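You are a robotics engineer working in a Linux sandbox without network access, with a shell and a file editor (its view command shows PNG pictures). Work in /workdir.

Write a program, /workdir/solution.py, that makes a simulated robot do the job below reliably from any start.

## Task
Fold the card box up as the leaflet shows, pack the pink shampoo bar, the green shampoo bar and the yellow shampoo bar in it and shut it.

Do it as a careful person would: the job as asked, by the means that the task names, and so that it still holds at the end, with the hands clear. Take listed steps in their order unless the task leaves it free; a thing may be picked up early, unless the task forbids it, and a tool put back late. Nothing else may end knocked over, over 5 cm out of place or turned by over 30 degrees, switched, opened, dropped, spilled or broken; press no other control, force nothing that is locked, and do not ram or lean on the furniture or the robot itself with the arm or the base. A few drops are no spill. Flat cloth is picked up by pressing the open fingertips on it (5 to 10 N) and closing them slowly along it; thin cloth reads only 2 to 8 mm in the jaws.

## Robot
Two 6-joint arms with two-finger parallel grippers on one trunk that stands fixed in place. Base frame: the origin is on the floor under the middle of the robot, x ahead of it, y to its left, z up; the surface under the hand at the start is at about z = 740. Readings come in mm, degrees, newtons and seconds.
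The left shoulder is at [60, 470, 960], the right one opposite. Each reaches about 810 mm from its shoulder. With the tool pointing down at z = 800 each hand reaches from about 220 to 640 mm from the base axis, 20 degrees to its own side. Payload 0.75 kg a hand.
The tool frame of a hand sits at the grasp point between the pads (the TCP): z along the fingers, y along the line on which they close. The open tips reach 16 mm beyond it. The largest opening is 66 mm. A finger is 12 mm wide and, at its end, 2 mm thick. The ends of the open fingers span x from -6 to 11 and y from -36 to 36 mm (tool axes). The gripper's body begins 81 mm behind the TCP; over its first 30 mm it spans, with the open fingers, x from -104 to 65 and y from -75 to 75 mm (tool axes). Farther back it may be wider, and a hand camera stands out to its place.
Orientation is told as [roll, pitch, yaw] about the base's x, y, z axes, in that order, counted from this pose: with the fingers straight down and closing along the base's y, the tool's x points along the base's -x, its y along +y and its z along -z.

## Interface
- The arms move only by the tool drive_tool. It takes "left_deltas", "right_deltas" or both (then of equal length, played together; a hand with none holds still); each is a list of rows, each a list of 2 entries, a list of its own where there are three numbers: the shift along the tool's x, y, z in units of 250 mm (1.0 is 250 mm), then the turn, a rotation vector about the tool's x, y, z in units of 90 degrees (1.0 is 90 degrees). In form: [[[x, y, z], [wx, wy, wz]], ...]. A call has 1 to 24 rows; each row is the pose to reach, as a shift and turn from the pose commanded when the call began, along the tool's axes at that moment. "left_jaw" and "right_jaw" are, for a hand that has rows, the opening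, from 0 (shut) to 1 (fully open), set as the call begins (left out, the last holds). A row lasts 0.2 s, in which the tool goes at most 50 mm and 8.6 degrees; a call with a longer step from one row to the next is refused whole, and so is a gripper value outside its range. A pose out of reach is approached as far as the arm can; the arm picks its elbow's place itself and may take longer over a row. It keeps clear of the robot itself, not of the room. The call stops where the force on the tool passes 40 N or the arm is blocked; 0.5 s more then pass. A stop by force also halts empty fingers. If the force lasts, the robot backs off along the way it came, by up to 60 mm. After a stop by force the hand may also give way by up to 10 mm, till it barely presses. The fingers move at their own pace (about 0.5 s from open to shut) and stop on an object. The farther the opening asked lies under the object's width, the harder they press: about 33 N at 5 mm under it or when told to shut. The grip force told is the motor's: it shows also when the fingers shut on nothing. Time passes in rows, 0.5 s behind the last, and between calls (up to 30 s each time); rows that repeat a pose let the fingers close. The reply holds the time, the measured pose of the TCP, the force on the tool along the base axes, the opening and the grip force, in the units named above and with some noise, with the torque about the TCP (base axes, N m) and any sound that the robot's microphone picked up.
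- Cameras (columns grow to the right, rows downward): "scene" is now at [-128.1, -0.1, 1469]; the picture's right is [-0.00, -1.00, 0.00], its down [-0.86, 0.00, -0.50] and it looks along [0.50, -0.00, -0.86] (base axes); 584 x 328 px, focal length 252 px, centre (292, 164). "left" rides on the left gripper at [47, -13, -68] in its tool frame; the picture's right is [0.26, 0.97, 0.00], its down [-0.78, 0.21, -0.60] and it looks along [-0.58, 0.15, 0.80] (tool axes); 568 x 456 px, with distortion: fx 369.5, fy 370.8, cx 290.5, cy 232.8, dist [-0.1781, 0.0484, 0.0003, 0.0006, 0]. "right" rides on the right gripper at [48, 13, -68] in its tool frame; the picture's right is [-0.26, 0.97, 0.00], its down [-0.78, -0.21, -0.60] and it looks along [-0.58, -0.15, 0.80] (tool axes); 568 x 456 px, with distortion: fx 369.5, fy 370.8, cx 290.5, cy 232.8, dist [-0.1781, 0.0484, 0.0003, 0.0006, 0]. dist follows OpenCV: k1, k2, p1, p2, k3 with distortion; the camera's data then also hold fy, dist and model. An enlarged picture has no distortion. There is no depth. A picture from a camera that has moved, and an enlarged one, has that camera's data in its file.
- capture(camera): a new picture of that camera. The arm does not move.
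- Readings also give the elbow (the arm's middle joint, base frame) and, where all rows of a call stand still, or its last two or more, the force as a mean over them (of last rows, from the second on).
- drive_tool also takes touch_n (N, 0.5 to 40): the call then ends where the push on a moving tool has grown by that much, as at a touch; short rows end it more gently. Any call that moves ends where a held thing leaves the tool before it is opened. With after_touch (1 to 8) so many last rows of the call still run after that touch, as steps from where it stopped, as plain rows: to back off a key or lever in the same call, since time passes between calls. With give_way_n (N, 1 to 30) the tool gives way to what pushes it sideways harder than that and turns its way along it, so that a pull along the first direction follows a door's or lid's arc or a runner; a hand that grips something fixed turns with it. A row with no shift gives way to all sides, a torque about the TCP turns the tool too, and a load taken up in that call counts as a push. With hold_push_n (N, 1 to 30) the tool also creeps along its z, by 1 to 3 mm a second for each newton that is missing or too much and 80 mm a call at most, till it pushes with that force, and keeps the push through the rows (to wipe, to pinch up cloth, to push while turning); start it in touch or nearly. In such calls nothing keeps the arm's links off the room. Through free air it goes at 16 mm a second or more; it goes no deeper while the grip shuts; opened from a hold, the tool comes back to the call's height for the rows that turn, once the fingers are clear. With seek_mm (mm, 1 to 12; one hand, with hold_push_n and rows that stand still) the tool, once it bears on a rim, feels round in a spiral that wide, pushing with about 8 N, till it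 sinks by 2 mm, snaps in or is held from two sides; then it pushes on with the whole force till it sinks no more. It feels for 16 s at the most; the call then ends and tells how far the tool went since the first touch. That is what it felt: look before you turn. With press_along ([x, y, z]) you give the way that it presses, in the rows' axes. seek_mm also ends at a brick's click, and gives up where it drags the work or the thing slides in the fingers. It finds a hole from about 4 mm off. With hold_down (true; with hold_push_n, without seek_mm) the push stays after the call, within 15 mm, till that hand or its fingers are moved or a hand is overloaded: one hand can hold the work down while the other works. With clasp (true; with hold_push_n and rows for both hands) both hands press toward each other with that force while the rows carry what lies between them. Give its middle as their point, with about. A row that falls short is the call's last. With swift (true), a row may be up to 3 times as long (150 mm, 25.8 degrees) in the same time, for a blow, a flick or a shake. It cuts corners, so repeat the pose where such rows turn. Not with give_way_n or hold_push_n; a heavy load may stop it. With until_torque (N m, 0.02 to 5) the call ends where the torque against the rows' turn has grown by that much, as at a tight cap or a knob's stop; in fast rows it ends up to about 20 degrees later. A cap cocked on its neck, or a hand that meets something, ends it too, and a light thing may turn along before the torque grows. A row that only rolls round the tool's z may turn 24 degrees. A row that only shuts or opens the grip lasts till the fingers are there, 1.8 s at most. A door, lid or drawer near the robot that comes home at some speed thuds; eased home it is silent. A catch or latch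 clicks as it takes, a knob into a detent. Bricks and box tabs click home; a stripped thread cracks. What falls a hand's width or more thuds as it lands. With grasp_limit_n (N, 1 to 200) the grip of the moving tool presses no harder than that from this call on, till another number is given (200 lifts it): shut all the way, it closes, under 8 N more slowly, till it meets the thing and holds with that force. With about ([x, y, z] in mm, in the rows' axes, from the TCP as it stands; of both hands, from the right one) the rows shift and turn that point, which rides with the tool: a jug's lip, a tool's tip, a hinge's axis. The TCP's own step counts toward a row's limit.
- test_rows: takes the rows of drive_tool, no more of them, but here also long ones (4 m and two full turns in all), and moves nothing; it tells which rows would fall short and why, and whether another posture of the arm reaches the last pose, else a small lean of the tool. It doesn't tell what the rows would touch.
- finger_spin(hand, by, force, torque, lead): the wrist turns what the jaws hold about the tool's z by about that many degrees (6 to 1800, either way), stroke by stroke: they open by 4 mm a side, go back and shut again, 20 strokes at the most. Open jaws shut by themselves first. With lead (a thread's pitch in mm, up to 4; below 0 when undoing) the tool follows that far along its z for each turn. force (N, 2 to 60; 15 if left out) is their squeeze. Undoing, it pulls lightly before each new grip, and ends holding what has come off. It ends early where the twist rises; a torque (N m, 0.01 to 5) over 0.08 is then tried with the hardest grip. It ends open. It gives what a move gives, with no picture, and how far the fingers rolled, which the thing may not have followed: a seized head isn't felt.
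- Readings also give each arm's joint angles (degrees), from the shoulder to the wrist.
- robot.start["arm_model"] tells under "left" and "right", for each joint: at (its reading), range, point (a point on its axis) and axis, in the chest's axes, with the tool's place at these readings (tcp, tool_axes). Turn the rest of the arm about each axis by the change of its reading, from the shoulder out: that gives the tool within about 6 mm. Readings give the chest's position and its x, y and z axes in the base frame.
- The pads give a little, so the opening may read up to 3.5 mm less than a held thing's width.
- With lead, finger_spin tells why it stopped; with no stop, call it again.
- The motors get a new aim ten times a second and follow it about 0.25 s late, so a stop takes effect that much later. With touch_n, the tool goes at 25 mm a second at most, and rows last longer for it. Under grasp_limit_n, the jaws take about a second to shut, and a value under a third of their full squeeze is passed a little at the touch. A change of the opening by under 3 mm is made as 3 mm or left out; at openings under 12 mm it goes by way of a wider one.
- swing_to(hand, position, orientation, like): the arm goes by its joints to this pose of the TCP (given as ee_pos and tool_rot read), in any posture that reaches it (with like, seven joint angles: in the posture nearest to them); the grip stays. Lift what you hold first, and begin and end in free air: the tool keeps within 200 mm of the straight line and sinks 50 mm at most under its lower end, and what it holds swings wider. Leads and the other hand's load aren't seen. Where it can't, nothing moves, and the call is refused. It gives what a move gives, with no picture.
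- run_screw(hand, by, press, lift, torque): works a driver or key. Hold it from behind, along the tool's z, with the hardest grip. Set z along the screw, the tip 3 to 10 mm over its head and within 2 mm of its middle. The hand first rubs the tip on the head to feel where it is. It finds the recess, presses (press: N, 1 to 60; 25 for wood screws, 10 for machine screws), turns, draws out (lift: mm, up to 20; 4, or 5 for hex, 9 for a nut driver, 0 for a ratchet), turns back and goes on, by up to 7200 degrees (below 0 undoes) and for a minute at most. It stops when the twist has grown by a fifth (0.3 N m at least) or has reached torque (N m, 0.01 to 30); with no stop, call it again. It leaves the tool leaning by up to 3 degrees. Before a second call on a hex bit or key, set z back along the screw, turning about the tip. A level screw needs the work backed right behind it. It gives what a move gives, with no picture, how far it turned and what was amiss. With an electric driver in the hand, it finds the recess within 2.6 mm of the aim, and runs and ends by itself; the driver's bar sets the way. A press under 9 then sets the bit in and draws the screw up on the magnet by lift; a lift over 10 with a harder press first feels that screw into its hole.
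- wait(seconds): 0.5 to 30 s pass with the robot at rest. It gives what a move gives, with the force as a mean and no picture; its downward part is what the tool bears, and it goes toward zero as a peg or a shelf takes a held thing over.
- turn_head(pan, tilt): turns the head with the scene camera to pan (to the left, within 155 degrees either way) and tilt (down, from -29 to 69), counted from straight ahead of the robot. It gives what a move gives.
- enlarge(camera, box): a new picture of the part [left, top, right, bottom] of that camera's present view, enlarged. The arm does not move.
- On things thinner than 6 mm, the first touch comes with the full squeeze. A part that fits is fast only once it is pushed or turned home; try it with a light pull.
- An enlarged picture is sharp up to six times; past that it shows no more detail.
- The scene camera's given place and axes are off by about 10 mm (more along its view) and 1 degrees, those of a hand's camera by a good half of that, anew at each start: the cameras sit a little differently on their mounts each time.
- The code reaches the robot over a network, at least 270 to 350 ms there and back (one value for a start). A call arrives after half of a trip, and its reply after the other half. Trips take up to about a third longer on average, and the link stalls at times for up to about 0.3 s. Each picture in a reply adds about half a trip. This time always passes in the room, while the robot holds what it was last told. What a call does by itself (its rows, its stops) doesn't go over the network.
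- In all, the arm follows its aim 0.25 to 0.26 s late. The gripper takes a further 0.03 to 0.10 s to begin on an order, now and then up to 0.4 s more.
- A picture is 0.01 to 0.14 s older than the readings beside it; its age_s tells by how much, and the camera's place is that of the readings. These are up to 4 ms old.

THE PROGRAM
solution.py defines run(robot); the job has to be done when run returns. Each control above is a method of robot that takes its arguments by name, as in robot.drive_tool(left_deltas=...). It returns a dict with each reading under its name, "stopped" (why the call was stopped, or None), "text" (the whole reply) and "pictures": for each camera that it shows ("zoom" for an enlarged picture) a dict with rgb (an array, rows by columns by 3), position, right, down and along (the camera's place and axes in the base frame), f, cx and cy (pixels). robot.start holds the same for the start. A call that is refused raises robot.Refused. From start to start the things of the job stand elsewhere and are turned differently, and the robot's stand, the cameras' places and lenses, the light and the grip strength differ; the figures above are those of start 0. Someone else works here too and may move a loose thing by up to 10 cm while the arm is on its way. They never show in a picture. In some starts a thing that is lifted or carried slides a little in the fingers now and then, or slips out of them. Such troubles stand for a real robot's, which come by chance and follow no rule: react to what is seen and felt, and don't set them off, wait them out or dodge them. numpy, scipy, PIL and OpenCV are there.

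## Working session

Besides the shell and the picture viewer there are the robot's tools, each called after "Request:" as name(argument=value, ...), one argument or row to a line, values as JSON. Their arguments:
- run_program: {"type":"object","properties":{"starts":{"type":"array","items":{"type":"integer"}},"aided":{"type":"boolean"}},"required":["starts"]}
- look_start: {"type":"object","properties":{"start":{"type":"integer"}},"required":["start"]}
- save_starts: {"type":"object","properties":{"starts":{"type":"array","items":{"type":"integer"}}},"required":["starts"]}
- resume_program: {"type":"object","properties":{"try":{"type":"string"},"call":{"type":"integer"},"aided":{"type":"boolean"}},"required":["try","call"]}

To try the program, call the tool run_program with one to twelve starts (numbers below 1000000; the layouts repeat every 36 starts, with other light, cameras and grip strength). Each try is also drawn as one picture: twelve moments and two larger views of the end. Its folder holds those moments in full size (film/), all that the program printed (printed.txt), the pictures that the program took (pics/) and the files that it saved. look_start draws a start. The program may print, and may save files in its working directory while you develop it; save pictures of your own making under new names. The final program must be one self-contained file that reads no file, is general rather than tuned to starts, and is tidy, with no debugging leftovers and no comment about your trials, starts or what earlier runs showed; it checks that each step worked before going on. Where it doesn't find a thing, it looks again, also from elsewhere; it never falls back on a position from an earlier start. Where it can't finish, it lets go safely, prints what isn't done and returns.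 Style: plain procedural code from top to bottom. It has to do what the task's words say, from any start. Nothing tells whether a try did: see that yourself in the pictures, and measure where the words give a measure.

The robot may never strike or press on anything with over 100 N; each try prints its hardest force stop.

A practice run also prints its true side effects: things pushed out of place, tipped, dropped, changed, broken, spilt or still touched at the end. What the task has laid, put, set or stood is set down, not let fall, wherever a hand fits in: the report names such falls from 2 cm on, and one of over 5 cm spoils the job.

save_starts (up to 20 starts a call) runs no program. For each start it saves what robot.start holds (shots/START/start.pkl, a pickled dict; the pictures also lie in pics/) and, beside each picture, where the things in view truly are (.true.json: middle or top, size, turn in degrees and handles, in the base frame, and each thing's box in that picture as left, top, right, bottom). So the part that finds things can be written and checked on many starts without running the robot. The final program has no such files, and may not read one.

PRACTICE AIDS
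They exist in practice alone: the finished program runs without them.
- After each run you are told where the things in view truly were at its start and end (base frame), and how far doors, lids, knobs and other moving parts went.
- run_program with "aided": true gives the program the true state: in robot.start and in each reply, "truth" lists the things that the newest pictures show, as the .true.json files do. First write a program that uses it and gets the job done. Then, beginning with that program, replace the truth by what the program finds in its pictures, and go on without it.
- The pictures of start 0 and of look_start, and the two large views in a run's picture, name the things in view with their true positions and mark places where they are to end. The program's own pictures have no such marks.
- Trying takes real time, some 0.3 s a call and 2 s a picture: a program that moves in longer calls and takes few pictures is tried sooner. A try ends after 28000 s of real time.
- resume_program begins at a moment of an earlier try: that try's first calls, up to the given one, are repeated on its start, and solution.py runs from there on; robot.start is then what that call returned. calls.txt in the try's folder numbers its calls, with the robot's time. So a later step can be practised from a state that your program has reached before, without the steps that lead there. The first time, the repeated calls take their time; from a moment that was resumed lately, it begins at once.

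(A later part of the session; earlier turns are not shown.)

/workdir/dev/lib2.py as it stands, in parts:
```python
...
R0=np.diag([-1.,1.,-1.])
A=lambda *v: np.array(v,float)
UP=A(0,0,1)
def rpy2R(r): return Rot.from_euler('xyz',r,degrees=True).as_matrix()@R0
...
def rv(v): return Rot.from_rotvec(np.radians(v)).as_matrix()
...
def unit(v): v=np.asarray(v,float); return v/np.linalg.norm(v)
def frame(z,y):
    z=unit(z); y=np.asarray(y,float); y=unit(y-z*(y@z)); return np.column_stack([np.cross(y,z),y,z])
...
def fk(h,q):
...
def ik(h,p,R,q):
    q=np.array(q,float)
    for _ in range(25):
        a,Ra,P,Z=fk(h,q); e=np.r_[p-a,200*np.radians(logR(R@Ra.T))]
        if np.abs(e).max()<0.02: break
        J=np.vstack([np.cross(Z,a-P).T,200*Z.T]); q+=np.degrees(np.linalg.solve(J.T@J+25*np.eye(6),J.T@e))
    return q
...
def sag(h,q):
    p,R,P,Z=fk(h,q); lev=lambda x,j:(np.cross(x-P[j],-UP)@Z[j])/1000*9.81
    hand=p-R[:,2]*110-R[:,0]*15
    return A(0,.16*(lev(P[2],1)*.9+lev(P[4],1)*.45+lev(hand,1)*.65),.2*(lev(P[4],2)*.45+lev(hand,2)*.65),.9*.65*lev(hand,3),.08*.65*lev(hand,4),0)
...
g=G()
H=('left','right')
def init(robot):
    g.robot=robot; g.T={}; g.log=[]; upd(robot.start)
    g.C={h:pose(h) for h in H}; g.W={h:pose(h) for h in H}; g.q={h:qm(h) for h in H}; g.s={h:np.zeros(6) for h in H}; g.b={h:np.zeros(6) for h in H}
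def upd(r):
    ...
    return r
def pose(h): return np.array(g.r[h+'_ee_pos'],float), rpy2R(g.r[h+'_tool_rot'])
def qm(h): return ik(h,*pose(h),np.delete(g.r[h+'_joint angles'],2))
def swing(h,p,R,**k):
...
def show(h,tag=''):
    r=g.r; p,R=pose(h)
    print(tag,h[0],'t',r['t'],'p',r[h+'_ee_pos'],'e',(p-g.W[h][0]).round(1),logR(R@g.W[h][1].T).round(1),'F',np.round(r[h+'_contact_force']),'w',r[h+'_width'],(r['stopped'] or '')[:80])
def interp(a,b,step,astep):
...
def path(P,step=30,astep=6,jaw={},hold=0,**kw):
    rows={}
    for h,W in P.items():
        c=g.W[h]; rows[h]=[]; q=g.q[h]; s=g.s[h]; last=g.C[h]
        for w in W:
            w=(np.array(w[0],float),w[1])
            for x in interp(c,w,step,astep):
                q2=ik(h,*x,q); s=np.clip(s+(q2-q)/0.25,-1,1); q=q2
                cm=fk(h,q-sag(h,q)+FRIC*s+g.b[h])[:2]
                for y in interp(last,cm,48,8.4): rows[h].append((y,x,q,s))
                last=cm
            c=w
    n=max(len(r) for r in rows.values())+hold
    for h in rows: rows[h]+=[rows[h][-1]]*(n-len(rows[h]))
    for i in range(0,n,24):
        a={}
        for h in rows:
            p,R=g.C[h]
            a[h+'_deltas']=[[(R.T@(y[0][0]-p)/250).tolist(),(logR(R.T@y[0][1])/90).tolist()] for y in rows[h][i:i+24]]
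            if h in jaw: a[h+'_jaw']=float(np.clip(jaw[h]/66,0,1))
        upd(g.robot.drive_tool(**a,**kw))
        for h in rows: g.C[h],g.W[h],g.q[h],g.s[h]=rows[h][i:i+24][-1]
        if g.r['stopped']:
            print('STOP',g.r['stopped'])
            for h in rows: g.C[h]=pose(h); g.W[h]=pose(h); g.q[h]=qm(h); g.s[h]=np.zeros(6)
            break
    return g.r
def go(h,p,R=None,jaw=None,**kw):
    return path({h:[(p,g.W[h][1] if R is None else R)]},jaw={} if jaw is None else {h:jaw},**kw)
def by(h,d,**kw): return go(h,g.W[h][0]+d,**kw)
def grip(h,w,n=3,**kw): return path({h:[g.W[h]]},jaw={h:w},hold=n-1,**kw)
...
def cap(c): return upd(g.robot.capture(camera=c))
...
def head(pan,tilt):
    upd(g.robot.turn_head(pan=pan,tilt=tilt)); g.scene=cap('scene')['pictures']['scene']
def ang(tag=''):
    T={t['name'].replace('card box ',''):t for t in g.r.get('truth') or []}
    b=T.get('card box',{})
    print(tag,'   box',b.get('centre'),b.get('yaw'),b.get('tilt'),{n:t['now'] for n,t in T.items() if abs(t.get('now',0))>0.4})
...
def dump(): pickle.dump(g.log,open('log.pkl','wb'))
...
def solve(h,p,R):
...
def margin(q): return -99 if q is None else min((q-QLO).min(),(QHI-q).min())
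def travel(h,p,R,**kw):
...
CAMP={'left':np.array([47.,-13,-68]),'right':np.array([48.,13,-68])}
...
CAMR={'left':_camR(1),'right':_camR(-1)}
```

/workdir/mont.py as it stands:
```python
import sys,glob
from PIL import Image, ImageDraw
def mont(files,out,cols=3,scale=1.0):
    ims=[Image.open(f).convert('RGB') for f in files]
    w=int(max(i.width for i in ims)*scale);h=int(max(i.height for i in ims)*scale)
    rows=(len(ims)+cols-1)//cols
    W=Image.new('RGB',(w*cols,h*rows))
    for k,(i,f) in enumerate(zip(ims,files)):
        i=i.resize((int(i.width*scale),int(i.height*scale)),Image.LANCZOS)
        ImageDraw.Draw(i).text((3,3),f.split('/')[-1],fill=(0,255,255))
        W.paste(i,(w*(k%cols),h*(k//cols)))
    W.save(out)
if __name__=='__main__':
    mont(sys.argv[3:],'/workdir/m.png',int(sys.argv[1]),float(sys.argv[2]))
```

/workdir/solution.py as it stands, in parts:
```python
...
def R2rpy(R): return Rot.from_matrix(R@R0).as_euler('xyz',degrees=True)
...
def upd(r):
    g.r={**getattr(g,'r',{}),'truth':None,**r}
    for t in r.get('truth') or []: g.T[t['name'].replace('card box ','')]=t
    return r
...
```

View /workdir/start0/pics/000_scene.png

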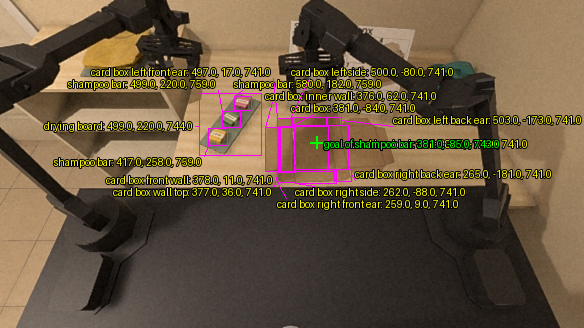

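```bash
cd /workdir && python3 t2.py; cat dev/e5.py; cat lay.py; ls runs/013_start8 runs/002_start1/pics | head -40; cat shots/8/pics/000_scene.true.json | head -c 3000
```

```text
013_start8 left 14 [ 47.62 -12.67 -67.97] [0.23 0.27 0.15]
   joints+mount cost 126 [-0.25 -0.19  0.03  1.55 -0.25  1.71] [-1.81 -0.73  0.21] [ 0.18  0.25 -0.25] [0. 0. 0.] [-0.  0. -0.] mad [0.58 0.57 0.44 0.64 0.43 0.3 ]
   +flex cost 123 [-0.24 -0.39 -0.29  1.53 -0.31  1.73] [-2.   -0.65  0.51] [ 0.2   0.3  -0.24] [0.09 0.67 0.25] [-0.  0. -0.] mad [0.64 0.56 0.43 0.57 0.33 0.33]
   +base cost 117 [-0.4  -0.25 -0.41  1.53 -0.15  1.66] [-1.83 -0.78 -0.46] [ 0.13  0.3  -0.22] [0.05 0.36 0.07] [-1.86 -0.28 -1.85] mad [0.88 0.51 0.39 0.53 0.42 0.29]
013_start8 right 11 [ 47.27  12.54 -67.19] [0.24 0.34 0.22]
   joints+mount cost 102 [-1.71 -1.14  1.41  4.25 -0.17  1.8 ] [ 2.53 -0.65 -0.71] [0.46 0.11 0.18] [0. 0. 0.] [-0. -0. -0.] mad [1.31 0.38 0.56 0.67 0.35 0.22]
   +flex cost 94 [-1.67 -1.84  1.85  4.22 -0.2   1.84] [ 2.28 -0.62  0.81] [0.43 0.1  0.18] [ 0.38 -0.45  1.72] [-0. -0. -0.] mad [0.93 0.4  0.51 0.3  0.45 0.14]
   +base cost 80 [-1.43 -1.32  1.12  4.25  0.13  2.03] [ 2.74 -0.27 -1.25] [0.41 0.02 0.22] [ 0.25 -0.5   0.82] [ 0.07 -3.16 -2.9 ] mad [0.77 1.1  0.83 1.12 0.42 0.13]
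013_start0 left 12 [ 47.64 -12.55 -68.07] [0.2  0.29 0.19]
   joints+mount cost 168 [ 1.09  0.83 -1.12 -3.64  0.84 -3.86] [-3.2   4.21  0.74] [0.25 0.2  0.28] [-0. -0.  0.] [ 0. -0.  0.] mad [1.81 1.21 0.79 0.88 1.22 0.38]
   +flex cost 166 [ 1.07  1.16 -0.9  -3.62  0.85 -3.88] [-2.94  3.99  0.64] [0.24 0.15 0.27] [-0.2  -0.46  0.73] [ 0. -0.  0.] mad [1.83 1.08 0.49 0.83 1.25 0.4 ]
   +base cost 150 [ 1.13  0.66 -0.31 -3.57  0.74 -3.95] [-2.56  4.51  1.62] [ 0.29 -0.05  0.27] [-0.11 -0.11  0.59] [ 2.61 -2.5   1.66] mad [1.52 0.18 0.51 0.34 1.16 0.16]
013_start0 right 12 [ 47.4   12.57 -67.39] [0.43 0.26 0.17]
   joints+mount cost 223 [-1.24  0.13 -0.13  0.28  2.35 -1.61] [-5.45  6.3   7.62] [ 0.73 -0.42 -0.35] [-0.  0.  0.] [ 0. -0. -0.] mad [2.98 3.11 1.15 0.71 1.03 0.31]
   +flex cost 200 [-0.85  1.88 -1.25  0.04  2.73 -1.24] [-7.26  2.55  8.87] [ 0.55 -0.41 -0.25] [-1.37  0.57  1.12] [ 0. -0. -0.] mad [1.51 1.52 0.71 1.53 0.67 0.22]
   +base cost 170 [-0.02 -0.94  0.82  0.19  2.8  -0.56] [-6.95  2.52  6.5 ] [ 0.43 -0.48 -0.2 ] [-0.17 -0.33 -0.53] [10.11 -0.28 -7.66] mad [0.94 0.63 0.45 0.82 0.54 0.23]
def run(robot):
    init(robot)
    rng=np.random.default_rng(0)
    try:
      for h,s in (('right',-1),('left',1)):
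        o='left' if h=='right' else 'right'
        swing(o,[350,-s*480,1000],R0)
        for k in range(22):
            p=A(rng.uniform(260,470),s*rng.uniform(-60,330),rng.uniform(850,900))
            out=unit((p-A(60,s*470,0))*A(1,1,0))
            d=rv([0,0,rng.uniform(-100,100)])@out
            t=rng.uniform(0,50)
            ax=np.cross(A(0,0,-1),d)
            R=rv(unit(ax)*t)@rv([0,0,np.degrees(np.arctan2(out[1],out[0]))+rng.uniform(-100,100)])@R0
            try: swing(h,p,R)
            except robot.Refused as e: print(str(e)[:100]); continue
            log((h,'swing'))
            for j in range(4):
                go(h,p+unit(rng.normal(size=3))*15,rv(unit(rng.normal(size=3))*4)@R); log((h,'go'))
            if k%5==0:
                upd(robot.wait(seconds=1)); log((h,'wait'))
    finally: dump()
import json,glob,pickle
for s in range(36):
    T={}
    bars=[]
    for c in ['scene','left','right']:
        d=json.load(open(f'shots/{s}/pics/000_{c}.true.json'))
        for t in d['things']:
            if t['name']=='shampoo bar':
                if t['centre'] not in [b[0] for b in bars]: bars.append((t['centre'],t['yaw'],t['size']))
            else: T[t['name']]=t
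    b=T.get('card box',{})
    g=lambda n,k:T.get(n,{}).get(k)
    st=pickle.load(open(f'shots/{s}/start.pkl','rb'))
    print(s,b.get('centre'),b.get('yaw'),b.get('size'),'| board',g('drying board','centre'),g('drying board','yaw'),'| leaf',g('box leaflet','centre'),g('box leaflet','yaw'),[(x[0][:2],x[1]) for x in bars], [k for k in T if not k.startswith('card box') and k not in ('drying board','box leaflet')], st['chest position'],st['arm_model']['left']['point'][1], st['pictures']['scene']['position'])
d=json.load(open(f'shots/1/pics/000_scene.true.json'))
for t in d['things']: print(t)
runs/002_start1/pics:
000_left.json
000_left.png
000_right.json
000_right.png
000_scene.json
000_scene.png

runs/013_start8:
calls.txt
film
film.png
log.pkl
pics
printed.txt
solution.py
{"time_s": 0.0, "things": [{"name": "card box", "centre": [400.0, 9.0, 741.0], "size": [193.0, 143.0, 3.0], "yaw": 172.0, "tilt": 0, "foot_top_z": [740.0, 743.0], "box": [357, 123, 414, 174]}, {"name": "shampoo bar", "centre": [300.0, 353.0, 759.0], "size": [50.0, 50.0, 22.0], "yaw": -102.0, "tilt": 0, "foot_top_z": [748.0, 770.0], "box": [289, 109, 306, 125]}, {"name": "card box inside", "top": [400.0, 7.0, 743.0], "size": [166.0, 106.0], "yaw": 172.0}, {"name": "shampoo bar", "centre": [386.0, 325.0, 759.0], "size": [50.0, 50.0, 22.0], "yaw": -116.0, "tilt": 0, "foot_top_z": [748.0, 770.0], "box": [307, 99, 323, 114]}, {"name": "shampoo bar", "centre": [471.0, 297.0, 759.0], "size": [50.0, 50.0, 22.0], "yaw": -105.0, "tilt": 0, "foot_top_z": [748.0, 770.0], "box": [324, 89, 341, 104]}, {"name": "card box right side", "centre": [282.0, 26.0, 741.0], "moves": "turns", "axis": [0.15, 0.99, 0.0], "pivot": [305.0, 23.0, 741.0], "now": 0.0, "shut_open": [90.0, 0.0], "box": [350, 151, 389, 183]}, {"name": "card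 box right back ear", "centre": [269.0, -66.0, 741.0], "handles": [[270.0, -86.0, 741.0]], "moves": "turns", "axis": [-0.99, 0.15, 0.0], "pivot": [272.0, -41.0, 741.0], "now": 0.0, "shut_open": [90.0, 0.0], "box": [382, 175, 401, 190]}, {"name": "card box right front ear", "centre": [297.0, 122.0, 741.0], "handles": [[304.0, 143.0, 741.0]], "moves": "turns", "axis": [0.99, -0.15, 0.0], "pivot": [292.0, 94.0, 741.0], "now": -0.0, "shut_open": [90.0, 0.0], "box": [339, 142, 356, 158]}, {"name": "drying board", "centre": [386.0, 325.0, 744.0], "size": [110.0, 280.0, 8.0], "yaw": -108.0, "tilt": 0, "foot_top_z": [740.0, 748.0], "box": [279, 85, 349, 135]}, {"name": "card box back wall", "centre": [387.0, -84.0, 741.0], "moves": "turns", "axis": [-0.99, 0.15, 0.0], "pivot": [390.0, -62.0, 741.0], "now": -0.0, "shut_open": [90.0, 0.0], "box": [389, 145, 429, 183]}, {"name": "card box front wall", "centre": [414.0, 102.0, 741.0], "moves": "turns", "axis": [0.99, -0.15, 0.0], "pivot": [411.0, 80.0, 741.0], "now": -0.0, "shut_open": [90.0, 0.0], "box": [347, 113, 382, 150]}, {"name": "card box right lid wing", "centre": [265.0, -159.0, 741.0], "handles": [[252.0, -168.0, 741.0]], "moves": "turns", "axis": [0.15, 0.99, 0.0], "pivot": [283.0, -159.0, 741.0], "now": 0.0, "shut_open": [90.0, 0.0], "box": [402, 184, 435, 212]}, {"name": "card box wall top", "centre": [418.0, 128.0, 741.0], "moves": "turns", "axis": [0.99, -0.15, 0.0], "pivot": [417.0, 124.0, 741.0], "now": -0.0, "shut_open": [90.0, 0.0], "box": [346, 113, 376, 142]}, {"name": "card box inner wall", "centre": [422.0, 153.0, 741.0], "handles": [[424.0, 167.0, 741.0]], "moves": "turns", "axis": [0.99, -0.15, 0.0], "pivot": [418.0, 131.0, 741.0], "now": 0.0, "shut_open": [90.0, 0.0], "box": [338, 107, 375, 141]}, {"name":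 "card box lid", "centre": [374.0, -172.0, 741.0], "moves": "turns", "axis": [-0.99, 0.15, 0.0], "pivot": [383.0, -106.0, 741.0], "now": 0.0, "shut_open": [90.0, 0.0], "box": [40
```

```bash
cd /workdir && python3 - <<'EOF'
s=open('dev/lib2.py').read()
s=s.replace("def init(robot):\n    g.robot=robot;","CAL={8:{'left':A(-.25,-.19,.03,1.55,-.25,1.71),'right':A(-1.7,-1.3,1.45,4.25,-.17,1.8)}}\ndef init(robot,cal=None):\n    g.dq=CAL[cal] if cal is not None else {h:np.zeros(6) for h in H}\n    g.robot=robot;")
s=s.replace("g.C={h:pose(h) for h in H}; g.W=","g.C={h:read(h) for h in H}; g.W=")
s=s.replace("def pose(h): return np.array(g.r[h+'_ee_pos'],float), rpy2R(g.r[h+'_tool_rot'])\ndef qm(h): return ik(h,*pose(h),np.delete(g.r[h+'_joint angles'],2))",
"def read(h): return np.array(g.r[h+'_ee_pos'],float), rpy2R(g.r[h+'_tool_rot'])\ndef qm(h): return ik(h,*read(h),np.delete(g.r[h+'_joint angles'],2))+g.dq[h]\ndef pose(h): return fk(h,qm(h))[:2]")
s=s.replace("cm=fk(h,q-sag(h,q)","cm=fk(h,q-g.dq[h]-sag(h,q)")
s=s.replace("for h in rows: g.C[h]=pose(h);","for h in rows: g.C[h]=read(h);")
s=s.replace("'p',r[h+'_ee_pos'],","'p',p.round(1),")
s+='''
def Bx(u,v,z): return g.bp+g.bR@A(u,v,z)
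def Dx(u,v,z): return g.bR@A(u,v,z)
def setbox(x,y,yaw): g.bp=A(x,y,740); g.bR=rv([0,0,yaw])
def inbox(p): return g.bR.T@(p-g.bp)
def tip(h,side=0,P=None,w=None):
    p,R=P or pose(h); w=g.r[h+'_width'] if w is None else w
    return p+R@A(0,side*w/2,16)
def tcp(t,R,side=0,w=0): return t-R@A(0,side*w/2,16)
def watch(h,X,d,dist=190):
    "point the hand camera at X from direction d (unit, from X to camera)"
    best=None; al=-unit(d)
    for a in range(0,360,15):
        Rc=frame(al,rv(al*a)@np.cross(al,A(.3,.2,1))); R=Rc@CAMR[h].T; p=X-al*dist-R@CAMP[h]; q=solve(h,p,R)
        if margin(q)<6 or q[4]<10 or (R[:,0]*A(0,0,1)).sum()>0.6 or (p+16*R[:,2])[2]<765: continue
        sc=Rc[2,1]+abs(q[3])/400
        if best is None or sc<best[0]: best=(sc,p,R)
    travel(h,best[1]+A(0,0,60),best[2]); go(h,best[1])
'''
open('dev/lib3.py','w').write(s)
EOF
cat > dev/e7.py <<'EOF'
def st(tag,h='left'):
    print(tag,'w',g.r[h+'_width'],'f',g.r[h+'_finger_force'],'tips',inbox(tip(h,1)),inbox(tip(h,-1)),'e',pose(h)[0]-g.W[h][0],end=''); ang()
def run(robot):
    init(robot,8); setbox(400.3,9.2,171.6)
    try:
        h='left'
        travel('right',[330,-400,1000],R0)
        head(0,60)
        watch('right',Bx(120,0,10),Dx(-.15,1,.55),230)
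        best=None
        for s in (1,-1):
            R=frame(-UP,s*Dx(1,0,0)); q=solve(h,Bx(115,0,20),R); print(s,q)
            if best is None or abs(q[5])<best[0]: best=(abs(q[5]),s)
        s=best[1]
        def P(u,tilt,w,z):
            R=frame(Dx(np.sin(np.radians(tilt)),0,-np.cos(np.radians(tilt))),s*Dx(1,0,0)); return tcp(Bx(u,0,z),R,-s,w),R
        travel(h,*P(80,-2.6,66,80)); go(h,*P(80,-2.6,66,15)); st('above'); cap('right'); cap('left')
        for z in (8,4,1,-2):
            go(h,*P(80,-2.6,66,z),hold=1); st('z%d'%z)
        cap('right')
        go(h,*P(80,-2.6,60,-2),jaw=58,hold=2); st('close'); cap('right')
        for t in (2,6,10,15,20,25,30):
            w=58-max(0,t-10)*.2
            go(h,*P(80,t,w,-2),jaw=w,hold=1); st('t%d'%t)
            if t in (10,20,30): cap('right')
        grip(h,66); st('open'); cap('right')
        by(h,A(0,0,60)); st('up'); cap('right')
    finally: dump()
EOF
cat dev/lib3.py dev/e7.py > solution.py
```

```text
(no output)
```

Request:
run_program(
  starts=[8],
  aided=true,
)

```text
start 8: the program ran to its end; ended at 41 s after 30 calls; force stops 0; side effects: none; picture: runs/014_start8/film.png
truly, at the start (base frame, mm): card box middle [400.0, 9.0, 741.0], turned 172.0 degrees; shampoo bar middle [300.0, 353.0, 759.0], turned -102.0 degrees; card box inside top [400.0, 7.0, 743.0], turned 172.0 degrees; shampoo bar middle [386.0, 325.0, 759.0], turned -116.0 degrees; shampoo bar middle [471.0, 297.0, 759.0], turned -105.0 degrees; card box right side middle [282.0, 26.0, 741.0], turned to 0.0 degrees (shut 90.0, open 0.0); card box right back ear middle [269.0, -66.0, 741.0], turned to 0.0 degrees (shut 90.0, open 0.0); card box right front ear middle [297.0, 122.0, 741.0], turned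 to -0.0 degrees (shut 90.0, open 0.0); drying board middle [386.0, 325.0, 744.0], turned -108.0 degrees; card box back wall middle [387.0, -84.0, 741.0], turned to -0.0 degrees (shut 90.0, open 0.0); card box front wall middle [414.0, 102.0, 741.0], turned to -0.0 degrees (shut 90.0, open 0.0); card box right lid wing middle [265.0, -159.0, 741.0], turned to 0.0 degrees (shut 90.0, open 0.0); card box wall top middle [418.0, 128.0, 741.0], turned to -0.0 degrees (shut 90.0, open 0.0); card box inner wall middle [422.0, 153.0, 741.0], turned to 0.0 degrees (shut 90.0, open 0.0); card box lid middle [374.0, -172.0, 741.0], turned to 0.0 degrees (shut 90.0, open 0.0); card box left side middle [518.0, -8.0, 741.0], turned to 0.0 degrees (shut 90.0, open 0.0)
truly, at the end (base frame, mm): card box middle [400.0, 9.0, 741.0], turned 172.0 degrees; shampoo bar middle [300.0, 353.0, 759.0], turned -102.0 degrees; card box inside top [400.0, 7.0, 743.0], turned 172.0 degrees; shampoo bar middle [386.0, 325.0, 759.0], turned -116.0 degrees; shampoo bar middle [471.0, 297.0, 759.0], turned -105.0 degrees; card box right back ear middle [269.0, -66.0, 741.0], turned to 0.0 degrees (shut 90.0, open 0.0); card box right side middle [282.0, 26.0, 741.0], turned to 0.0 degrees (shut 90.0, open 0.0); card box right lid wing middle [265.0, -159.0, 741.0], turned to 0.0 degrees (shut 90.0, open 0.0); card box back wall middle [387.0, -84.0, 741.0], turned to -0.0 degrees (shut 90.0, open 0.0); card box right front ear middle [297.0, 122.0, 741.0], turned to -0.0 degrees (shut 90.0, open 0.0); card box lid middle [374.0, -172.0, 741.0], turned to 0.0 degrees (shut 90.0, open 0.0); card box front wall middle [414.0, 102.0, 741.0], turned to -0.0 degrees (shut 90.0, open 0.0); card box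 wall top middle [418.0, 128.0, 741.0], turned to -0.0 degrees (shut 90.0, open 0.0); card box inner wall middle [422.0, 153.0, 741.0], turned to 0.0 degrees (shut 90.0, open 0.0); card box lid flap middle [361.0, -256.0, 741.0], turned to 0.0 degrees (shut 90.0, open 0.0); card box left side middle [518.0, -8.0, 741.0], turned to 0.0 degrees (shut 90.0, open 0.0)
truly, parts that move: card box right side turns from 90 (shut) to 0 (open) degrees: 0 at the start, 0 to 0 on the way, 0 at the end; card box right back ear turns from 90 (shut) to 0 (open) degrees: 0 at the start, 0 to 0 on the way, 0 at the end; card box right front ear turns from 90 (shut) to 0 (open) degrees: -0 at the start, -0 to -0 on the way, -0 at the end; card box back wall turns from 90 (shut) to 0 (open) degrees: -0 at the start, -0 to -0 on the way, -0 at the end; card box front wall turns from 90 (shut) to 0 (open) degrees: -0 at the start, -0 to -0 on the way, -0 at the end; card box right lid wing turns from 90 (shut) to 0 (open) degrees: 0 at the start, 0 to 0 on the way, 0 at the end; card box wall top turns from 90 (shut) to 0 (open) degrees: -0 at the start, -0 to -0 on the way, -0 at the end; card box inner wall turns from 90 (shut) to 0 (open) degrees: 0 at the start, 0 to 0 on the way, 0 at the end
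1 [ 63.   44.5  80.5  -0.   54.9 144.6]
-1 [ 63.   44.5  80.5  -0.   54.9 -35.4]
above w 66.0 f 0.1 tips [76.3  3.2 23.7] [142.1   2.5  19.4] e [ 3.  -3.2  8. ]    box [400.0, 9.0, 741.0] 172.0 0 {}
z8 w 66.0 f 0.1 tips [76.3  3.  16.8] [142.2   2.3  12.5] e [ 3.  -3.   8.1]    box [400.0, 9.0, 741.0] 172.0 0 {}
z4 w 66.0 f 0.1 tips [76.5  2.4 10.9] [142.4   1.6   6.7] e [ 2.9 -2.4  6.3]    box [400.0, 9.0, 741.0] 172.0 0 {}
z1 w 66.0 f 0.3 tips [76.1  3.   9.2] [141.9   2.2   4.9] e [ 3.3 -3.   7.5]    box [400.0, 9.0, 741.0] 172.0 0 {}
z-2 w 66.0 f 0.0 tips [75.9  3.4  7.2] [141.7   2.6   2.8] e [ 3.4 -3.4  8.5]    box [400.0, 9.0, 741.0] 172.0 0 {}
close w 58.0 f 0.0 tips [77.   4.2  7.3] [134.8   3.5   3.5] e [ 3.2 -4.3  8.8]    box [400.0, 9.0, 741.0] 172.0 0 {}
t2 w 58.0 f 0.1 tips [80.9  5.9  6.5] [138.9   4.6   7.7] e [-1.9 -4.9  8.1]    box [400.0, 9.0, 741.0] 172.0 0 {}
t6 w 58.0 f 0.0 tips [83.5  7.   6.8] [141.2   4.9  12.1] e [-4.6 -5.3  8.4]    box [400.0, 9.0, 741.0] 172.0 0 {}
t10 w 58.0 f 0.1 tips [86.   8.6  6.8] [143.2   5.9  16.1] e [-7.2 -6.3  8.5]    box [400.0, 9.0, 741.0] 172.0 0 {}
t15 w 58.0 f 0.0 tips [89.  10.9  7.8] [145.    7.3  22.5] e [-10.8  -7.7   9.8]    box [400.0, 9.0, 741.0] 172.0 0 {}
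t20 w 55.0 f 0.1 tips [92.7 12.8  9.7] [144.4   8.8  28.1] e [-13.9  -9.1  11.4]    box [400.0, 9.0, 741.0] 172.0 0 {}
t25 w 55.0 f 0.0 tips [95.3 15.1 11.2] [145.1  10.5  34.1] e [-17.1 -10.7  13.1]    box [400.0, 9.0, 741.0] 172.0 0 {}
t30 w 55.0 f 0.0 tips [97.  17.5 13.3] [144.6  12.   40.4] e [-19.5 -12.4  15.4]    box [400.0, 9.0, 741.0] 172.0 0 {}
open w 66.0 f 0.1 tips [91.5 18.3 10.5] [148.6  11.8  43.1] e [-18.8 -12.8  15.3]    box [400.0, 9.0, 741.0] 172.0 0 {}
up w 66.0 f 0.0 tips [66.9 -0.6 64. ] [124.6  -0.7  96.1] e [ 7.5 -0.3  8.7]    box [400.0, 9.0, 741.0] 172.0 0 {}
```

```bash
cd /workdir && python3 - <<'EOF'
s=open('dev/lib3.py').read()
s+='''
def sync(h):
    p,R=read(h); p=p+A(0,0,15)
    upd(g.robot.swing_to(hand=h,position=[float(x) for x in p],orientation=[float(x) for x in R2rpy(R)])); g.C[h]=(p,R)
    g.W[h]=pose(h); g.q[h]=qm(h); g.s[h]=np.zeros(6); g.b[h]=np.zeros(6)
'''
open('dev/lib3.py','w').write(s)
s=open('dev/e7.py').read().replace("    try:\n","    try:\n        sync('left'); sync('right')\n",1)
open('dev/e7.py','w').write(s)
EOF
cat dev/lib3.py dev/e7.py > solution.py
```

```text
(no output)
```

Request:
run_program(
  starts=[8],
  aided=true,
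)

```text
start 8: the program ran to its end; ended at 44 s after 32 calls; force stops 0; side effects: none; picture: runs/015_start8/film.png
truly, at the start (base frame, mm): card box middle [400.0, 9.0, 741.0], turned 172.0 degrees; shampoo bar middle [300.0, 353.0, 759.0], turned -102.0 degrees; card box inside top [400.0, 7.0, 743.0], turned 172.0 degrees; shampoo bar middle [386.0, 325.0, 759.0], turned -116.0 degrees; shampoo bar middle [471.0, 297.0, 759.0], turned -105.0 degrees; card box right side middle [282.0, 26.0, 741.0], turned to 0.0 degrees (shut 90.0, open 0.0); card box right back ear middle [269.0, -66.0, 741.0], turned to 0.0 degrees (shut 90.0, open 0.0); card box right front ear middle [297.0, 122.0, 741.0], turned to -0.0 degrees (shut 90.0, open 0.0); drying board middle [386.0, 325.0, 744.0], turned -108.0 degrees; card box back wall middle [387.0, -84.0, 741.0], turned to -0.0 degrees (shut 90.0, open 0.0); card box front wall middle [414.0, 102.0, 741.0], turned to -0.0 degrees (shut 90.0, open 0.0); card box right lid wing middle [265.0, -159.0, 741.0], turned to 0.0 degrees (shut 90.0, open 0.0); card box wall top middle [418.0, 128.0, 741.0], turned to -0.0 degrees (shut 90.0, open 0.0); card box inner wall middle [422.0, 153.0, 741.0], turned to 0.0 degrees (shut 90.0, open 0.0); card box lid middle [374.0, -172.0, 741.0], turned to 0.0 degrees (shut 90.0, open 0.0); card box left side middle [518.0, -8.0, 741.0], turned to 0.0 degrees (shut 90.0, open 0.0)
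truly, at the end (base frame, mm): card box middle [403.0, 5.0, 742.0], turned 172.0 degrees; shampoo bar middle [300.0, 353.0, 759.0], turned -102.0 degrees; card box inside top [403.0, 3.0, 743.0], turned 172.0 degrees; shampoo bar middle [386.0, 325.0, 759.0], turned -116.0 degrees; shampoo bar middle [471.0, 297.0, 759.0], turned -105.0 degrees; card box right back ear middle [272.0, -71.0, 742.0], turned to 0.0 degrees (shut 90.0, open 0.0); card box right side middle [285.0, 22.0, 742.0], turned to 0.7 degrees (shut 90.0, open 0.0); card box right lid wing middle [268.0, -164.0, 742.0], turned to 0.1 degrees (shut 90.0, open 0.0); card box right front ear middle [299.0, 118.0, 742.0], turned to -0.0 degrees (shut 90.0, open 0.0); card box back wall middle [389.0, -89.0, 742.0], turned to 0.0 degrees (shut 90.0, open 0.0); card box lid middle [376.0, -177.0, 742.0], turned to -0.0 degrees (shut 90.0, open 0.0); card box front wall middle [417.0, 98.0, 742.0], turned to 0.0 degrees (shut 90.0, open 0.0); card box wall top middle [420.0, 124.0, 742.0], turned to -0.0 degrees (shut 90.0, open 0.0); card box inner wall middle [424.0, 149.0, 742.0], turned to -0.0 degrees (shut 90.0, open 0.0); card box lid flap middle [364.0, -260.0, 741.0], turned to 0.0 degrees (shut 90.0, open 0.0); card box left lid wing middle [484.0, -195.0, 742.0], turned to -0.0 degrees (shut 90.0, open 0.0)
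truly, parts that move: card box right side turns from 90 (shut) to 0 (open) degrees: 0 at the start, 0 to 0.7 on the way, 0.7 at the end; card box right back ear turns from 90 (shut) to 0 (open) degrees: 0 at the start, 0 to 0 on the way, 0 at the end; card box right front ear turns from 90 (shut) to 0 (open) degrees: -0 at the start, -0 to -0 on the way, -0 at the end; card box back wall turns from 90 (shut) to 0 (open) degrees: -0 at the start, -0 to 0.1 on the way, 0 at the end; card box front wall turns from 90 (shut) to 0 (open) degrees: -0 at the start, -0 to -0 on the way, 0 at the end; card box right lid wing turns from 90 (shut) to 0 (open) degrees: 0 at the start, 0 to 0.1 on the way, 0.1 at the end; card box wall top turns from 90 (shut) to 0 (open) degrees: -0 at the start, -0 to -0 on the way, -0 at the end; card box inner wall turns from 90 (shut) to 0 (open) degrees: 0 at the start, 0 to 0 on the way, -0 at the end
1 [ 63.   44.5  80.5  -0.   54.9 144.6]
-1 [ 63.   44.5  80.5  -0.   54.9 -35.4]
above w 66.0 f 0.1 tips [80.8 -0.1 15.9] [146.7  -0.5  12.8] e [-0.7  0.4  0.8]    box [400.0, 9.0, 741.0] 172.0 0 {}
z8 w 66.0 f 0.0 tips [81.4 -0.1  8.9] [147.3  -0.4   5.8] e [-1.4  0.4  0.8]    box [400.0, 9.0, 741.0] 172.0 0 {}
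z4 w 66.0 f 0.0 tips [81.3 -0.8  3.9] [147.2  -1.    1. ] e [-1.2  1.  -0.1]    box [400.0, 9.0, 741.0] 172.0 0 {}
z1 w 66.0 f 0.1 tips [81.4 -0.5  2.5] [147.3  -0.8  -0.4] e [-1.2  0.8  1.5]    box [400.0, 9.0, 741.0] 172.0 0 {}
z-2 w 66.0 f 0.0 tips [81.3 -0.5  2.5] [147.2  -0.8  -0.4] e [-1.1  0.8  4.5]    box [400.0, 9.0, 741.0] 172.0 0 {}
close w 57.9 f 0.1 tips [82.5  1.8  2.5] [140.3   1.5  -0.2] e [-1.7 -1.3  4.5]    box [400.0, 7.0, 741.0] 172.0 0 {}
t2 w 57.8 f 0.0 tips [81.5  3.1  2.6] [139.3   3.    4.4] e [-1.9 -2.7  4.5]    box [401.0, 6.0, 741.0] 172.0 0 {'right side': 0.7}
t6 w 57.8 f 0.0 tips [81.4  3.6  2.8] [138.9   3.3   8.9] e [-1.8 -3.1  4.8]    box [401.0, 6.0, 741.0] 172.0 0 {'right side': 0.7}
t10 w 57.8 f 0.0 tips [81.5  3.5  3. ] [138.4   3.4  12.8] e [-1.9 -3.   4.8]    box [401.0, 6.0, 741.0] 172.0 0 {'right side': 0.7}
t15 w 57.8 f 0.0 tips [81.2  3.8  3.2] [137.1   3.6  17.9] e [-2.2 -3.2  5.2]    box [401.0, 6.0, 741.0] 172.0 0 {'right side': 0.7}
t20 w 57.6 f 0.1 tips [80.9  4.2  3.7] [135.    3.9  23.4] e [-2.2 -3.6  5.9]    box [401.0, 5.0, 741.0] 172.0 0 {'right side': 0.7}
t25 w 54.3 f 0.0 tips [81.6  4.   3.8] [130.9   3.4  26.6] e [-1.9 -3.3  5.6]    box [401.0, 6.0, 741.0] 172.0 0 {'right side': 0.7}
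t30 w 54.3 f 0.1 tips [81.6  4.4  4.1] [128.8   3.7  31. ] e [-2.4 -3.5  6. ]    box [401.0, 6.0, 741.0] 172.0 0 {'right side': 0.7}
open w 65.2 f 0.0 tips [78.4  5.5  3.9] [134.9   4.5  36.5] e [-3.9 -4.2  8.7]    box [403.0, 4.0, 741.0] 172.0 0 {'right side': 0.7}
up w 66.0 f 0.1 tips [74.6 -0.3 55.7] [131.6  -0.5  88.9] e [0.4 0.4 0.8]    box [403.0, 5.0, 742.0] 172.0 0 {'right side': 0.7}
```

```bash
cd /workdir && ls runs/015_start8/pics; python3 mont.py 3 1 $(ls runs/015_start8/pics/*right.png | sed -n '2,7p')
```

```text
000_left.json
000_left.png
000_right.json
000_right.png
000_scene.json
000_scene.png
006_scene.json
006_scene.png
013_right.json
013_right.png
014_left.json
014_left.png
020_right.json
020_right.png
022_right.json
022_right.png
027_right.json
027_right.png
031_right.json
031_right.png
034_right.json
034_right.png
037_right.json
037_right.png
039_right.json
039_right.png
```

View /workdir/m.png

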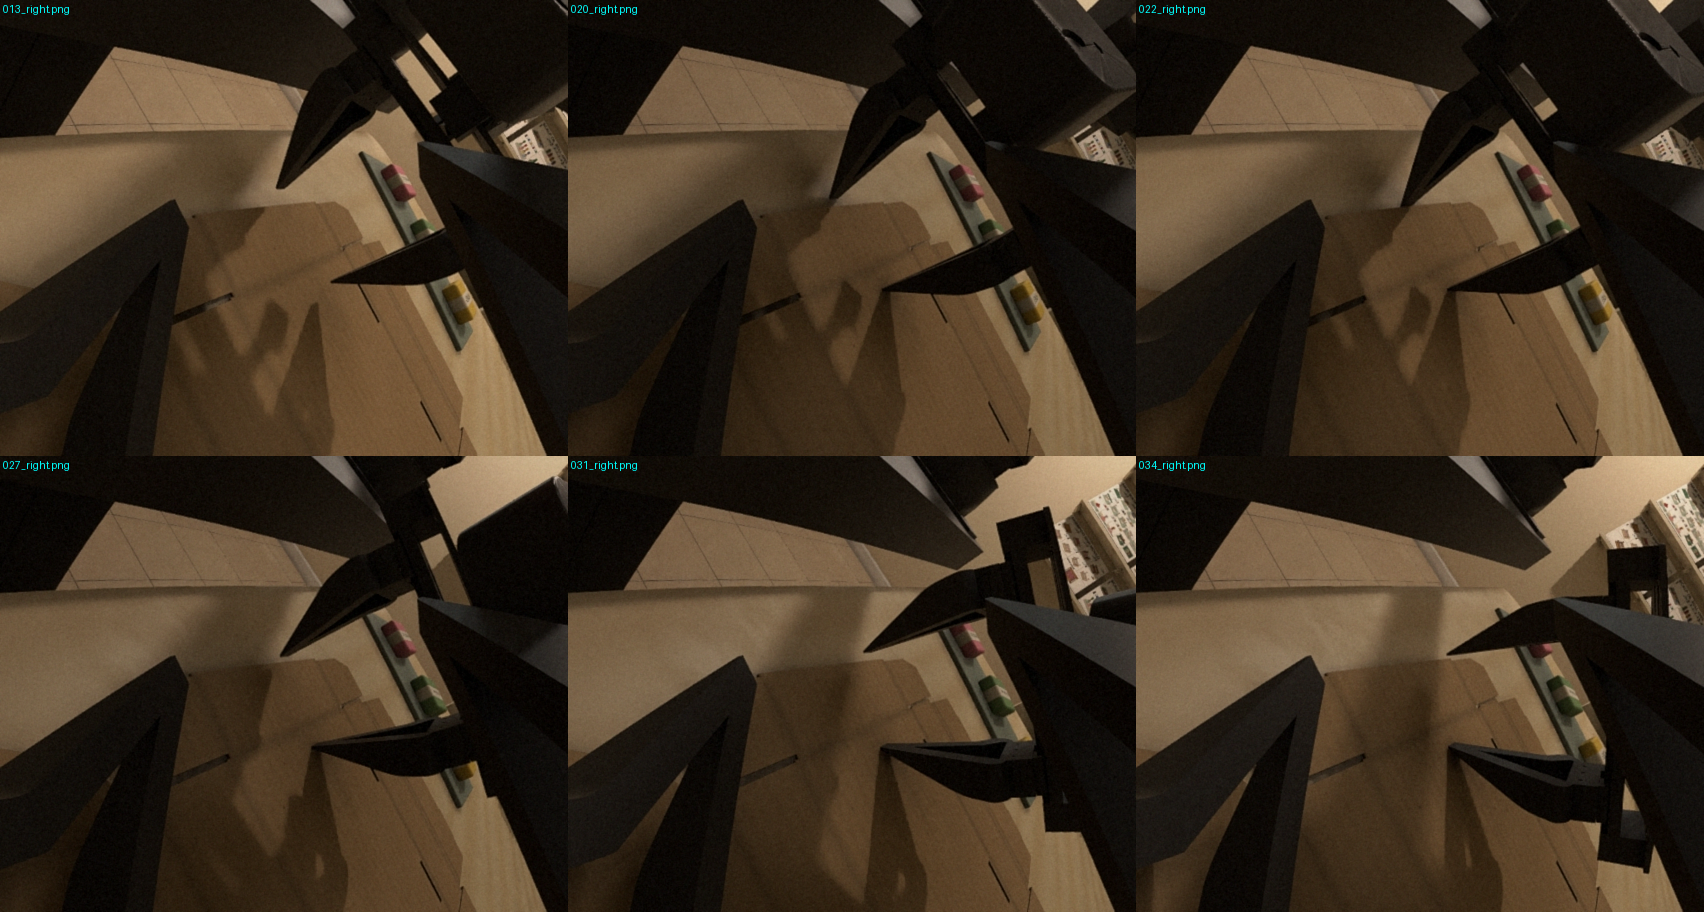

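```bash
cd /workdir && cat > dev/e7.py <<'EOF'
def st(tag,h='left'):
    print(tag,'w',g.r[h+'_width'],'f',g.r[h+'_finger_force'],'tips',inbox(tip(h,1)),inbox(tip(h,-1)),end=''); ang()
def run(robot):
    init(robot,8); setbox(400.3,9.2,171.6)
    try:
        sync('left'); sync('right')
        h='left'
        travel('right',[330,-400,1000],R0)
        head(0,60)
        watch('right',Bx(120,0,10),Dx(-.15,1,.55),230)
        s=-1
        def P(u,tilt,w,z):
            R=frame(Dx(np.sin(np.radians(tilt)),0,-np.cos(np.radians(tilt))),s*Dx(1,0,0)); return tcp(Bx(u,0,z),R,-s,w),R
        travel(h,*P(80,-2.6,66,80)); cap('right')
        for lim,zz in ((5,-5),(10,-7)):
            b=g.T['card box']; setbox(b['centre'][0],b['centre'][1],b['yaw'])
            go(h,*P(78,-2.6,66,15),jaw=66); st('above')
            go(h,*P(78,-2.6,66,zz),hold=1,step=10); st('down')
            go(h,*P(78,-2.6,63,zz),jaw=0,hold=5,grasp_limit_n=lim); st('close'); cap('right')
            for t in (1,4,8,12,16,20,25):
                go(h,*P(78,t,g.r[h+'_width'],zz),hold=1); st('t%d'%t)
                if t in (8,20): cap('right')
            grip(h,66); st('open'); cap('right')
            by(h,A(0,0,40)); st('up')
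            if g.T['right side']['now']>4: break
    finally: dump()
EOF
cat dev/lib3.py dev/e7.py > solution.py
```

```text
(no output)
```

Request:
run_program(
  starts=[8],
  aided=true,
)

```text
start 8: the program ran to its end; ended at 64 s after 41 calls; force stops 0; side effects: none; picture: runs/016_start8/film.png
truly, at the start (base frame, mm): card box middle [400.0, 9.0, 741.0], turned 172.0 degrees; shampoo bar middle [300.0, 353.0, 759.0], turned -102.0 degrees; card box inside top [400.0, 7.0, 743.0], turned 172.0 degrees; shampoo bar middle [386.0, 325.0, 759.0], turned -116.0 degrees; shampoo bar middle [471.0, 297.0, 759.0], turned -105.0 degrees; card box right side middle [282.0, 26.0, 741.0], turned to 0.0 degrees (shut 90.0, open 0.0); card box right back ear middle [269.0, -66.0, 741.0], turned to 0.0 degrees (shut 90.0, open 0.0); card box right front ear middle [297.0, 122.0, 741.0], turned to -0.0 degrees (shut 90.0, open 0.0); drying board middle [386.0, 325.0, 744.0], turned -108.0 degrees; card box back wall middle [387.0, -84.0, 741.0], turned to -0.0 degrees (shut 90.0, open 0.0); card box front wall middle [414.0, 102.0, 741.0], turned to -0.0 degrees (shut 90.0, open 0.0); card box right lid wing middle [265.0, -159.0, 741.0], turned to 0.0 degrees (shut 90.0, open 0.0); card box wall top middle [418.0, 128.0, 741.0], turned to -0.0 degrees (shut 90.0, open 0.0); card box inner wall middle [422.0, 153.0, 741.0], turned to 0.0 degrees (shut 90.0, open 0.0); card box lid middle [374.0, -172.0, 741.0], turned to 0.0 degrees (shut 90.0, open 0.0); card box left side middle [518.0, -8.0, 741.0], turned to 0.0 degrees (shut 90.0, open 0.0)
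truly, at the end (base frame, mm): card box middle [461.0, -17.0, 741.0], turned 170.0 degrees; shampoo bar middle [300.0, 353.0, 759.0], turned -102.0 degrees; shampoo bar middle [386.0, 325.0, 759.0], turned -116.0 degrees; shampoo bar middle [471.0, 297.0, 759.0], turned -105.0 degrees; card box right side middle [344.0, 4.0, 742.0], turned to 0.0 degrees (shut 90.0, open 0.0); card box right back ear middle [328.0, -88.0, 742.0], turned to 0.7 degrees (shut 90.0, open 0.0); card box right front ear middle [361.0, 100.0, 742.0], turned to 0.4 degrees (shut 90.0, open 0.0); card box right lid wing middle [322.0, -181.0, 742.0], turned to 0.1 degrees (shut 90.0, open 0.0); card box front wall middle [478.0, 76.0, 742.0], turned to 0.1 degrees (shut 90.0, open 0.0); card box back wall middle [445.0, -109.0, 742.0], turned to 0.0 degrees (shut 90.0, open 0.0); card box wall top middle [482.0, 102.0, 742.0], turned to -0.1 degrees (shut 90.0, open 0.0); card box inner wall middle [487.0, 127.0, 742.0], turned to -0.0 degrees (shut 90.0, open 0.0); card box lid middle [429.0, -197.0, 742.0], turned to -0.0 degrees (shut 90.0, open 0.0); card box lid flap middle [415.0, -280.0, 742.0], turned to 0.0 degrees (shut 90.0, open 0.0); card box left side middle [579.0, -37.0, 742.0], turned to 0.2 degrees (shut 90.0, open 0.0); card box left back ear middle [562.0, -129.0, 742.0], turned to 0.3 degrees (shut 90.0, open 0.0)
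truly, parts that move: card box right side turns from 90 (shut) to 0 (open) degrees: 0 at the start, 0 to 12.7 on the way, 0 at the end; card box right back ear turns from 90 (shut) to 0 (open) degrees: 0 at the start, 0 to 0.7 on the way, 0.7 at the end; card box right front ear turns from 90 (shut) to 0 (open) degrees: -0 at the start, -0 to 0.4 on the way, 0.4 at the end; card box back wall turns from 90 (shut) to 0 (open) degrees: -0 at the start, -0 to 0.1 on the way, 0 at the end; card box front wall turns from 90 (shut) to 0 (open) degrees: -0 at the start, -0 to 0.2 on the way, 0.1 at the end; card box right lid wing turns from 90 (shut) to 0 (open) degrees: 0 at the start, 0 to 0.1 on the way, 0.1 at the end; card box wall top turns from 90 (shut) to 0 (open) degrees: -0 at the start, -0.1 to -0 on the way, -0.1 at the end; card box inner wall turns from 90 (shut) to 0 (open) degrees: 0 at the start, 0 to 0 on the way, -0 at the end
 [139.7   2.   -0.3]    box [400.0, 8.0, 741.0] 172.0 0 {}
t1 w 56.7 f 6.6 tips [79.3  5.5  2.5] [136.    5.3   3.4]    box [403.0, 5.0, 741.0] 172.0 0 {'right side': 4.7}
t4 w 56.4 f 5.9 tips [78.7  6.2  2.9] [135.    5.9   6.5]    box [404.0, 4.0, 741.0] 172.0 0 {'right side': 8.1}
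t8 w 56.2 f 4.6 tips [78.7  6.2  2.8] [134.5   5.9   9.9]    box [404.0, 4.0, 741.0] 172.0 0 {'right side': 12.6}
t12 w 30.4 f 0.0 tips [87.8  3.4  3.5] [117.6   3.2   9.7]    box [398.0, 8.0, 741.0] 173.0 0 {}
t16 w 0.0 f 4.7 tips [94.4  3.3  3.3] [94.4  3.3  3.3]    box [395.0, 9.0, 741.0] 173.0 0 {}
t20 w 0.0 f 4.5 tips [83.   6.3  3.4] [83.   6.3  3.4]    box [404.0, 3.0, 741.0] 172.0 0 {}
t25 w 0.0 f 4.5 tips [82.5  6.6  3.4] [82.5  6.6  3.4]    box [405.0, 3.0, 741.0] 172.0 0 {}
open w 64.3 f 0.0 tips [58.3 15.6  3.7] [116.6  13.5  30.8]    box [426.0, -10.0, 741.0] 171.0 0 {'right back ear': 0.6}
up w 65.5 f 0.0 tips [49.2 -3.2 17.9] [108.2  -2.6  46.4]    box [427.0, -8.0, 742.0] 171.0 0 {'right back ear': 0.6}
above w 65.5 f 0.0 tips [78.9  1.2 14.9] [144.4   0.7  12. ]    box [427.0, -8.0, 742.0] 171.0 0 {'right back ear': 0.6}
down w 65.8 f 0.8 tips [77.   1.7  3.3] [142.7   1.6  -0.2]    box [427.0, -8.0, 742.0] 171.0 0 {'right back ear': 0.6}
close w 53.5 f 5.9 tips [81.4  3.9  2.8] [134.8   3.6   0.1]    box [432.0, -10.0, 741.0] 171.0 0 {'right back ear': 0.6}
t1 w 50.2 f 7.9 tips [80.7  6.3  2.8] [130.9   5.6   3.3]    box [436.0, -12.0, 741.0] 171.0 0 {'right side': 4.7, 'right back ear': 0.6}
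t4 w 49.4 f 7.6 tips [80.5  7.4  2.7] [129.8   6.6   5.9]    box [437.0, -13.0, 741.0] 171.0 0 {'right side': 7.9, 'right back ear': 0.6}
t8 w 42.1 f 9.4 tips [84.7  8.2  3.2] [126.4   7.5   8.9]    box [439.0, -14.0, 741.0] 171.0 0 {'right side': 10.2, 'right back ear': 0.6}
t12 w 13.9 f 0.0 tips [89.9  5.9  3.2] [103.5   5.7   6. ]    box [437.0, -11.0, 741.0] 171.0 0 {'right back ear': 0.6}
t16 w 0.0 f 8.4 tips [88.6  6.3  3.1] [88.6  6.3  3.1]    box [439.0, -12.0, 741.0] 172.0 0 {'right back ear': 0.6}
t20 w 0.0 f 8.7 tips [85.7  7.2  3.3] [85.7  7.2  3.3]    box [441.0, -14.0, 741.0] 171.0 0 {'right back ear': 0.6}
t25 w 0.0 f 8.4 tips [85.2  2.3  3.7] [85.2  2.3  3.7]    box [442.0, -10.0, 741.0] 171.0 0 {'right back ear': 0.6}
open w 64.5 f 0.0 tips [66.   5.6  3.6] [126.1   4.5  26.9]    box [460.0, -18.0, 742.0] 170.0 0 {'right back ear': 0.7}
up w 66.0 f 0.0 tips [57.  -7.2 21.4] [118.2  -7.1  46.2]    box [461.0, -17.0, 741.0] 170.0 0 {'right back ear': 0.7}
```

```bash
cd /workdir && cat > dev/e7.py <<'EOF'
def st(tag,h='left'):
    print(tag,'w',g.r[h+'_width'],'f',g.r[h+'_finger_force'],'tips',inbox(tip(h,1)),inbox(tip(h,-1)),end=''); ang()
def run(robot):
    init(robot,8); setbox(400.3,9.2,171.6)
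    try:
        sync('left'); sync('right')
        h='left'
        travel('right',[330,-400,1000],R0)
        head(0,60)
        watch('right',Bx(120,0,10),Dx(-.15,1,.55),230)
        s=-1
        def P(u,tilt,w,z):
            R=frame(Dx(np.sin(np.radians(tilt)),0,-np.cos(np.radians(tilt))),s*Dx(1,0,0)); return tcp(Bx(u,0,z),R,-s,w),R
        travel(h,*P(80,-2.6,66,80)); cap('right')
        for lim,zz,tt in ((5,-5,6),(7,-12,30)):
            b=g.T['card box']; setbox(b['centre'][0],b['centre'][1],b['yaw'])
            go(h,*P(78,-2.6,66,15),jaw=66); st('above')
            go(h,*P(78,-2.6,66,zz),hold=1,step=10); st('down')
            go(h,*P(78,-2.6,63,zz),jaw=0,hold=5,grasp_limit_n=lim); st('close'); cap('right')
            if tt<10:
                go(h,*P(78,tt,g.r[h+'_width'],zz),hold=1); st('t'); cap('right')
            else:
                w=g.r[h+'_width']
                go(h,*P(78,tt,w-3,zz),astep=4,hold=0); st('t'); cap('right')
            grip(h,min(66,g.r[h+'_width']+6),grasp_limit_n=200); st('open'); cap('right')
            by(h,A(0,0,60)); st('up')
    finally: dump()
EOF
cat dev/lib3.py dev/e7.py > solution.py
```

```text
(no output)
```

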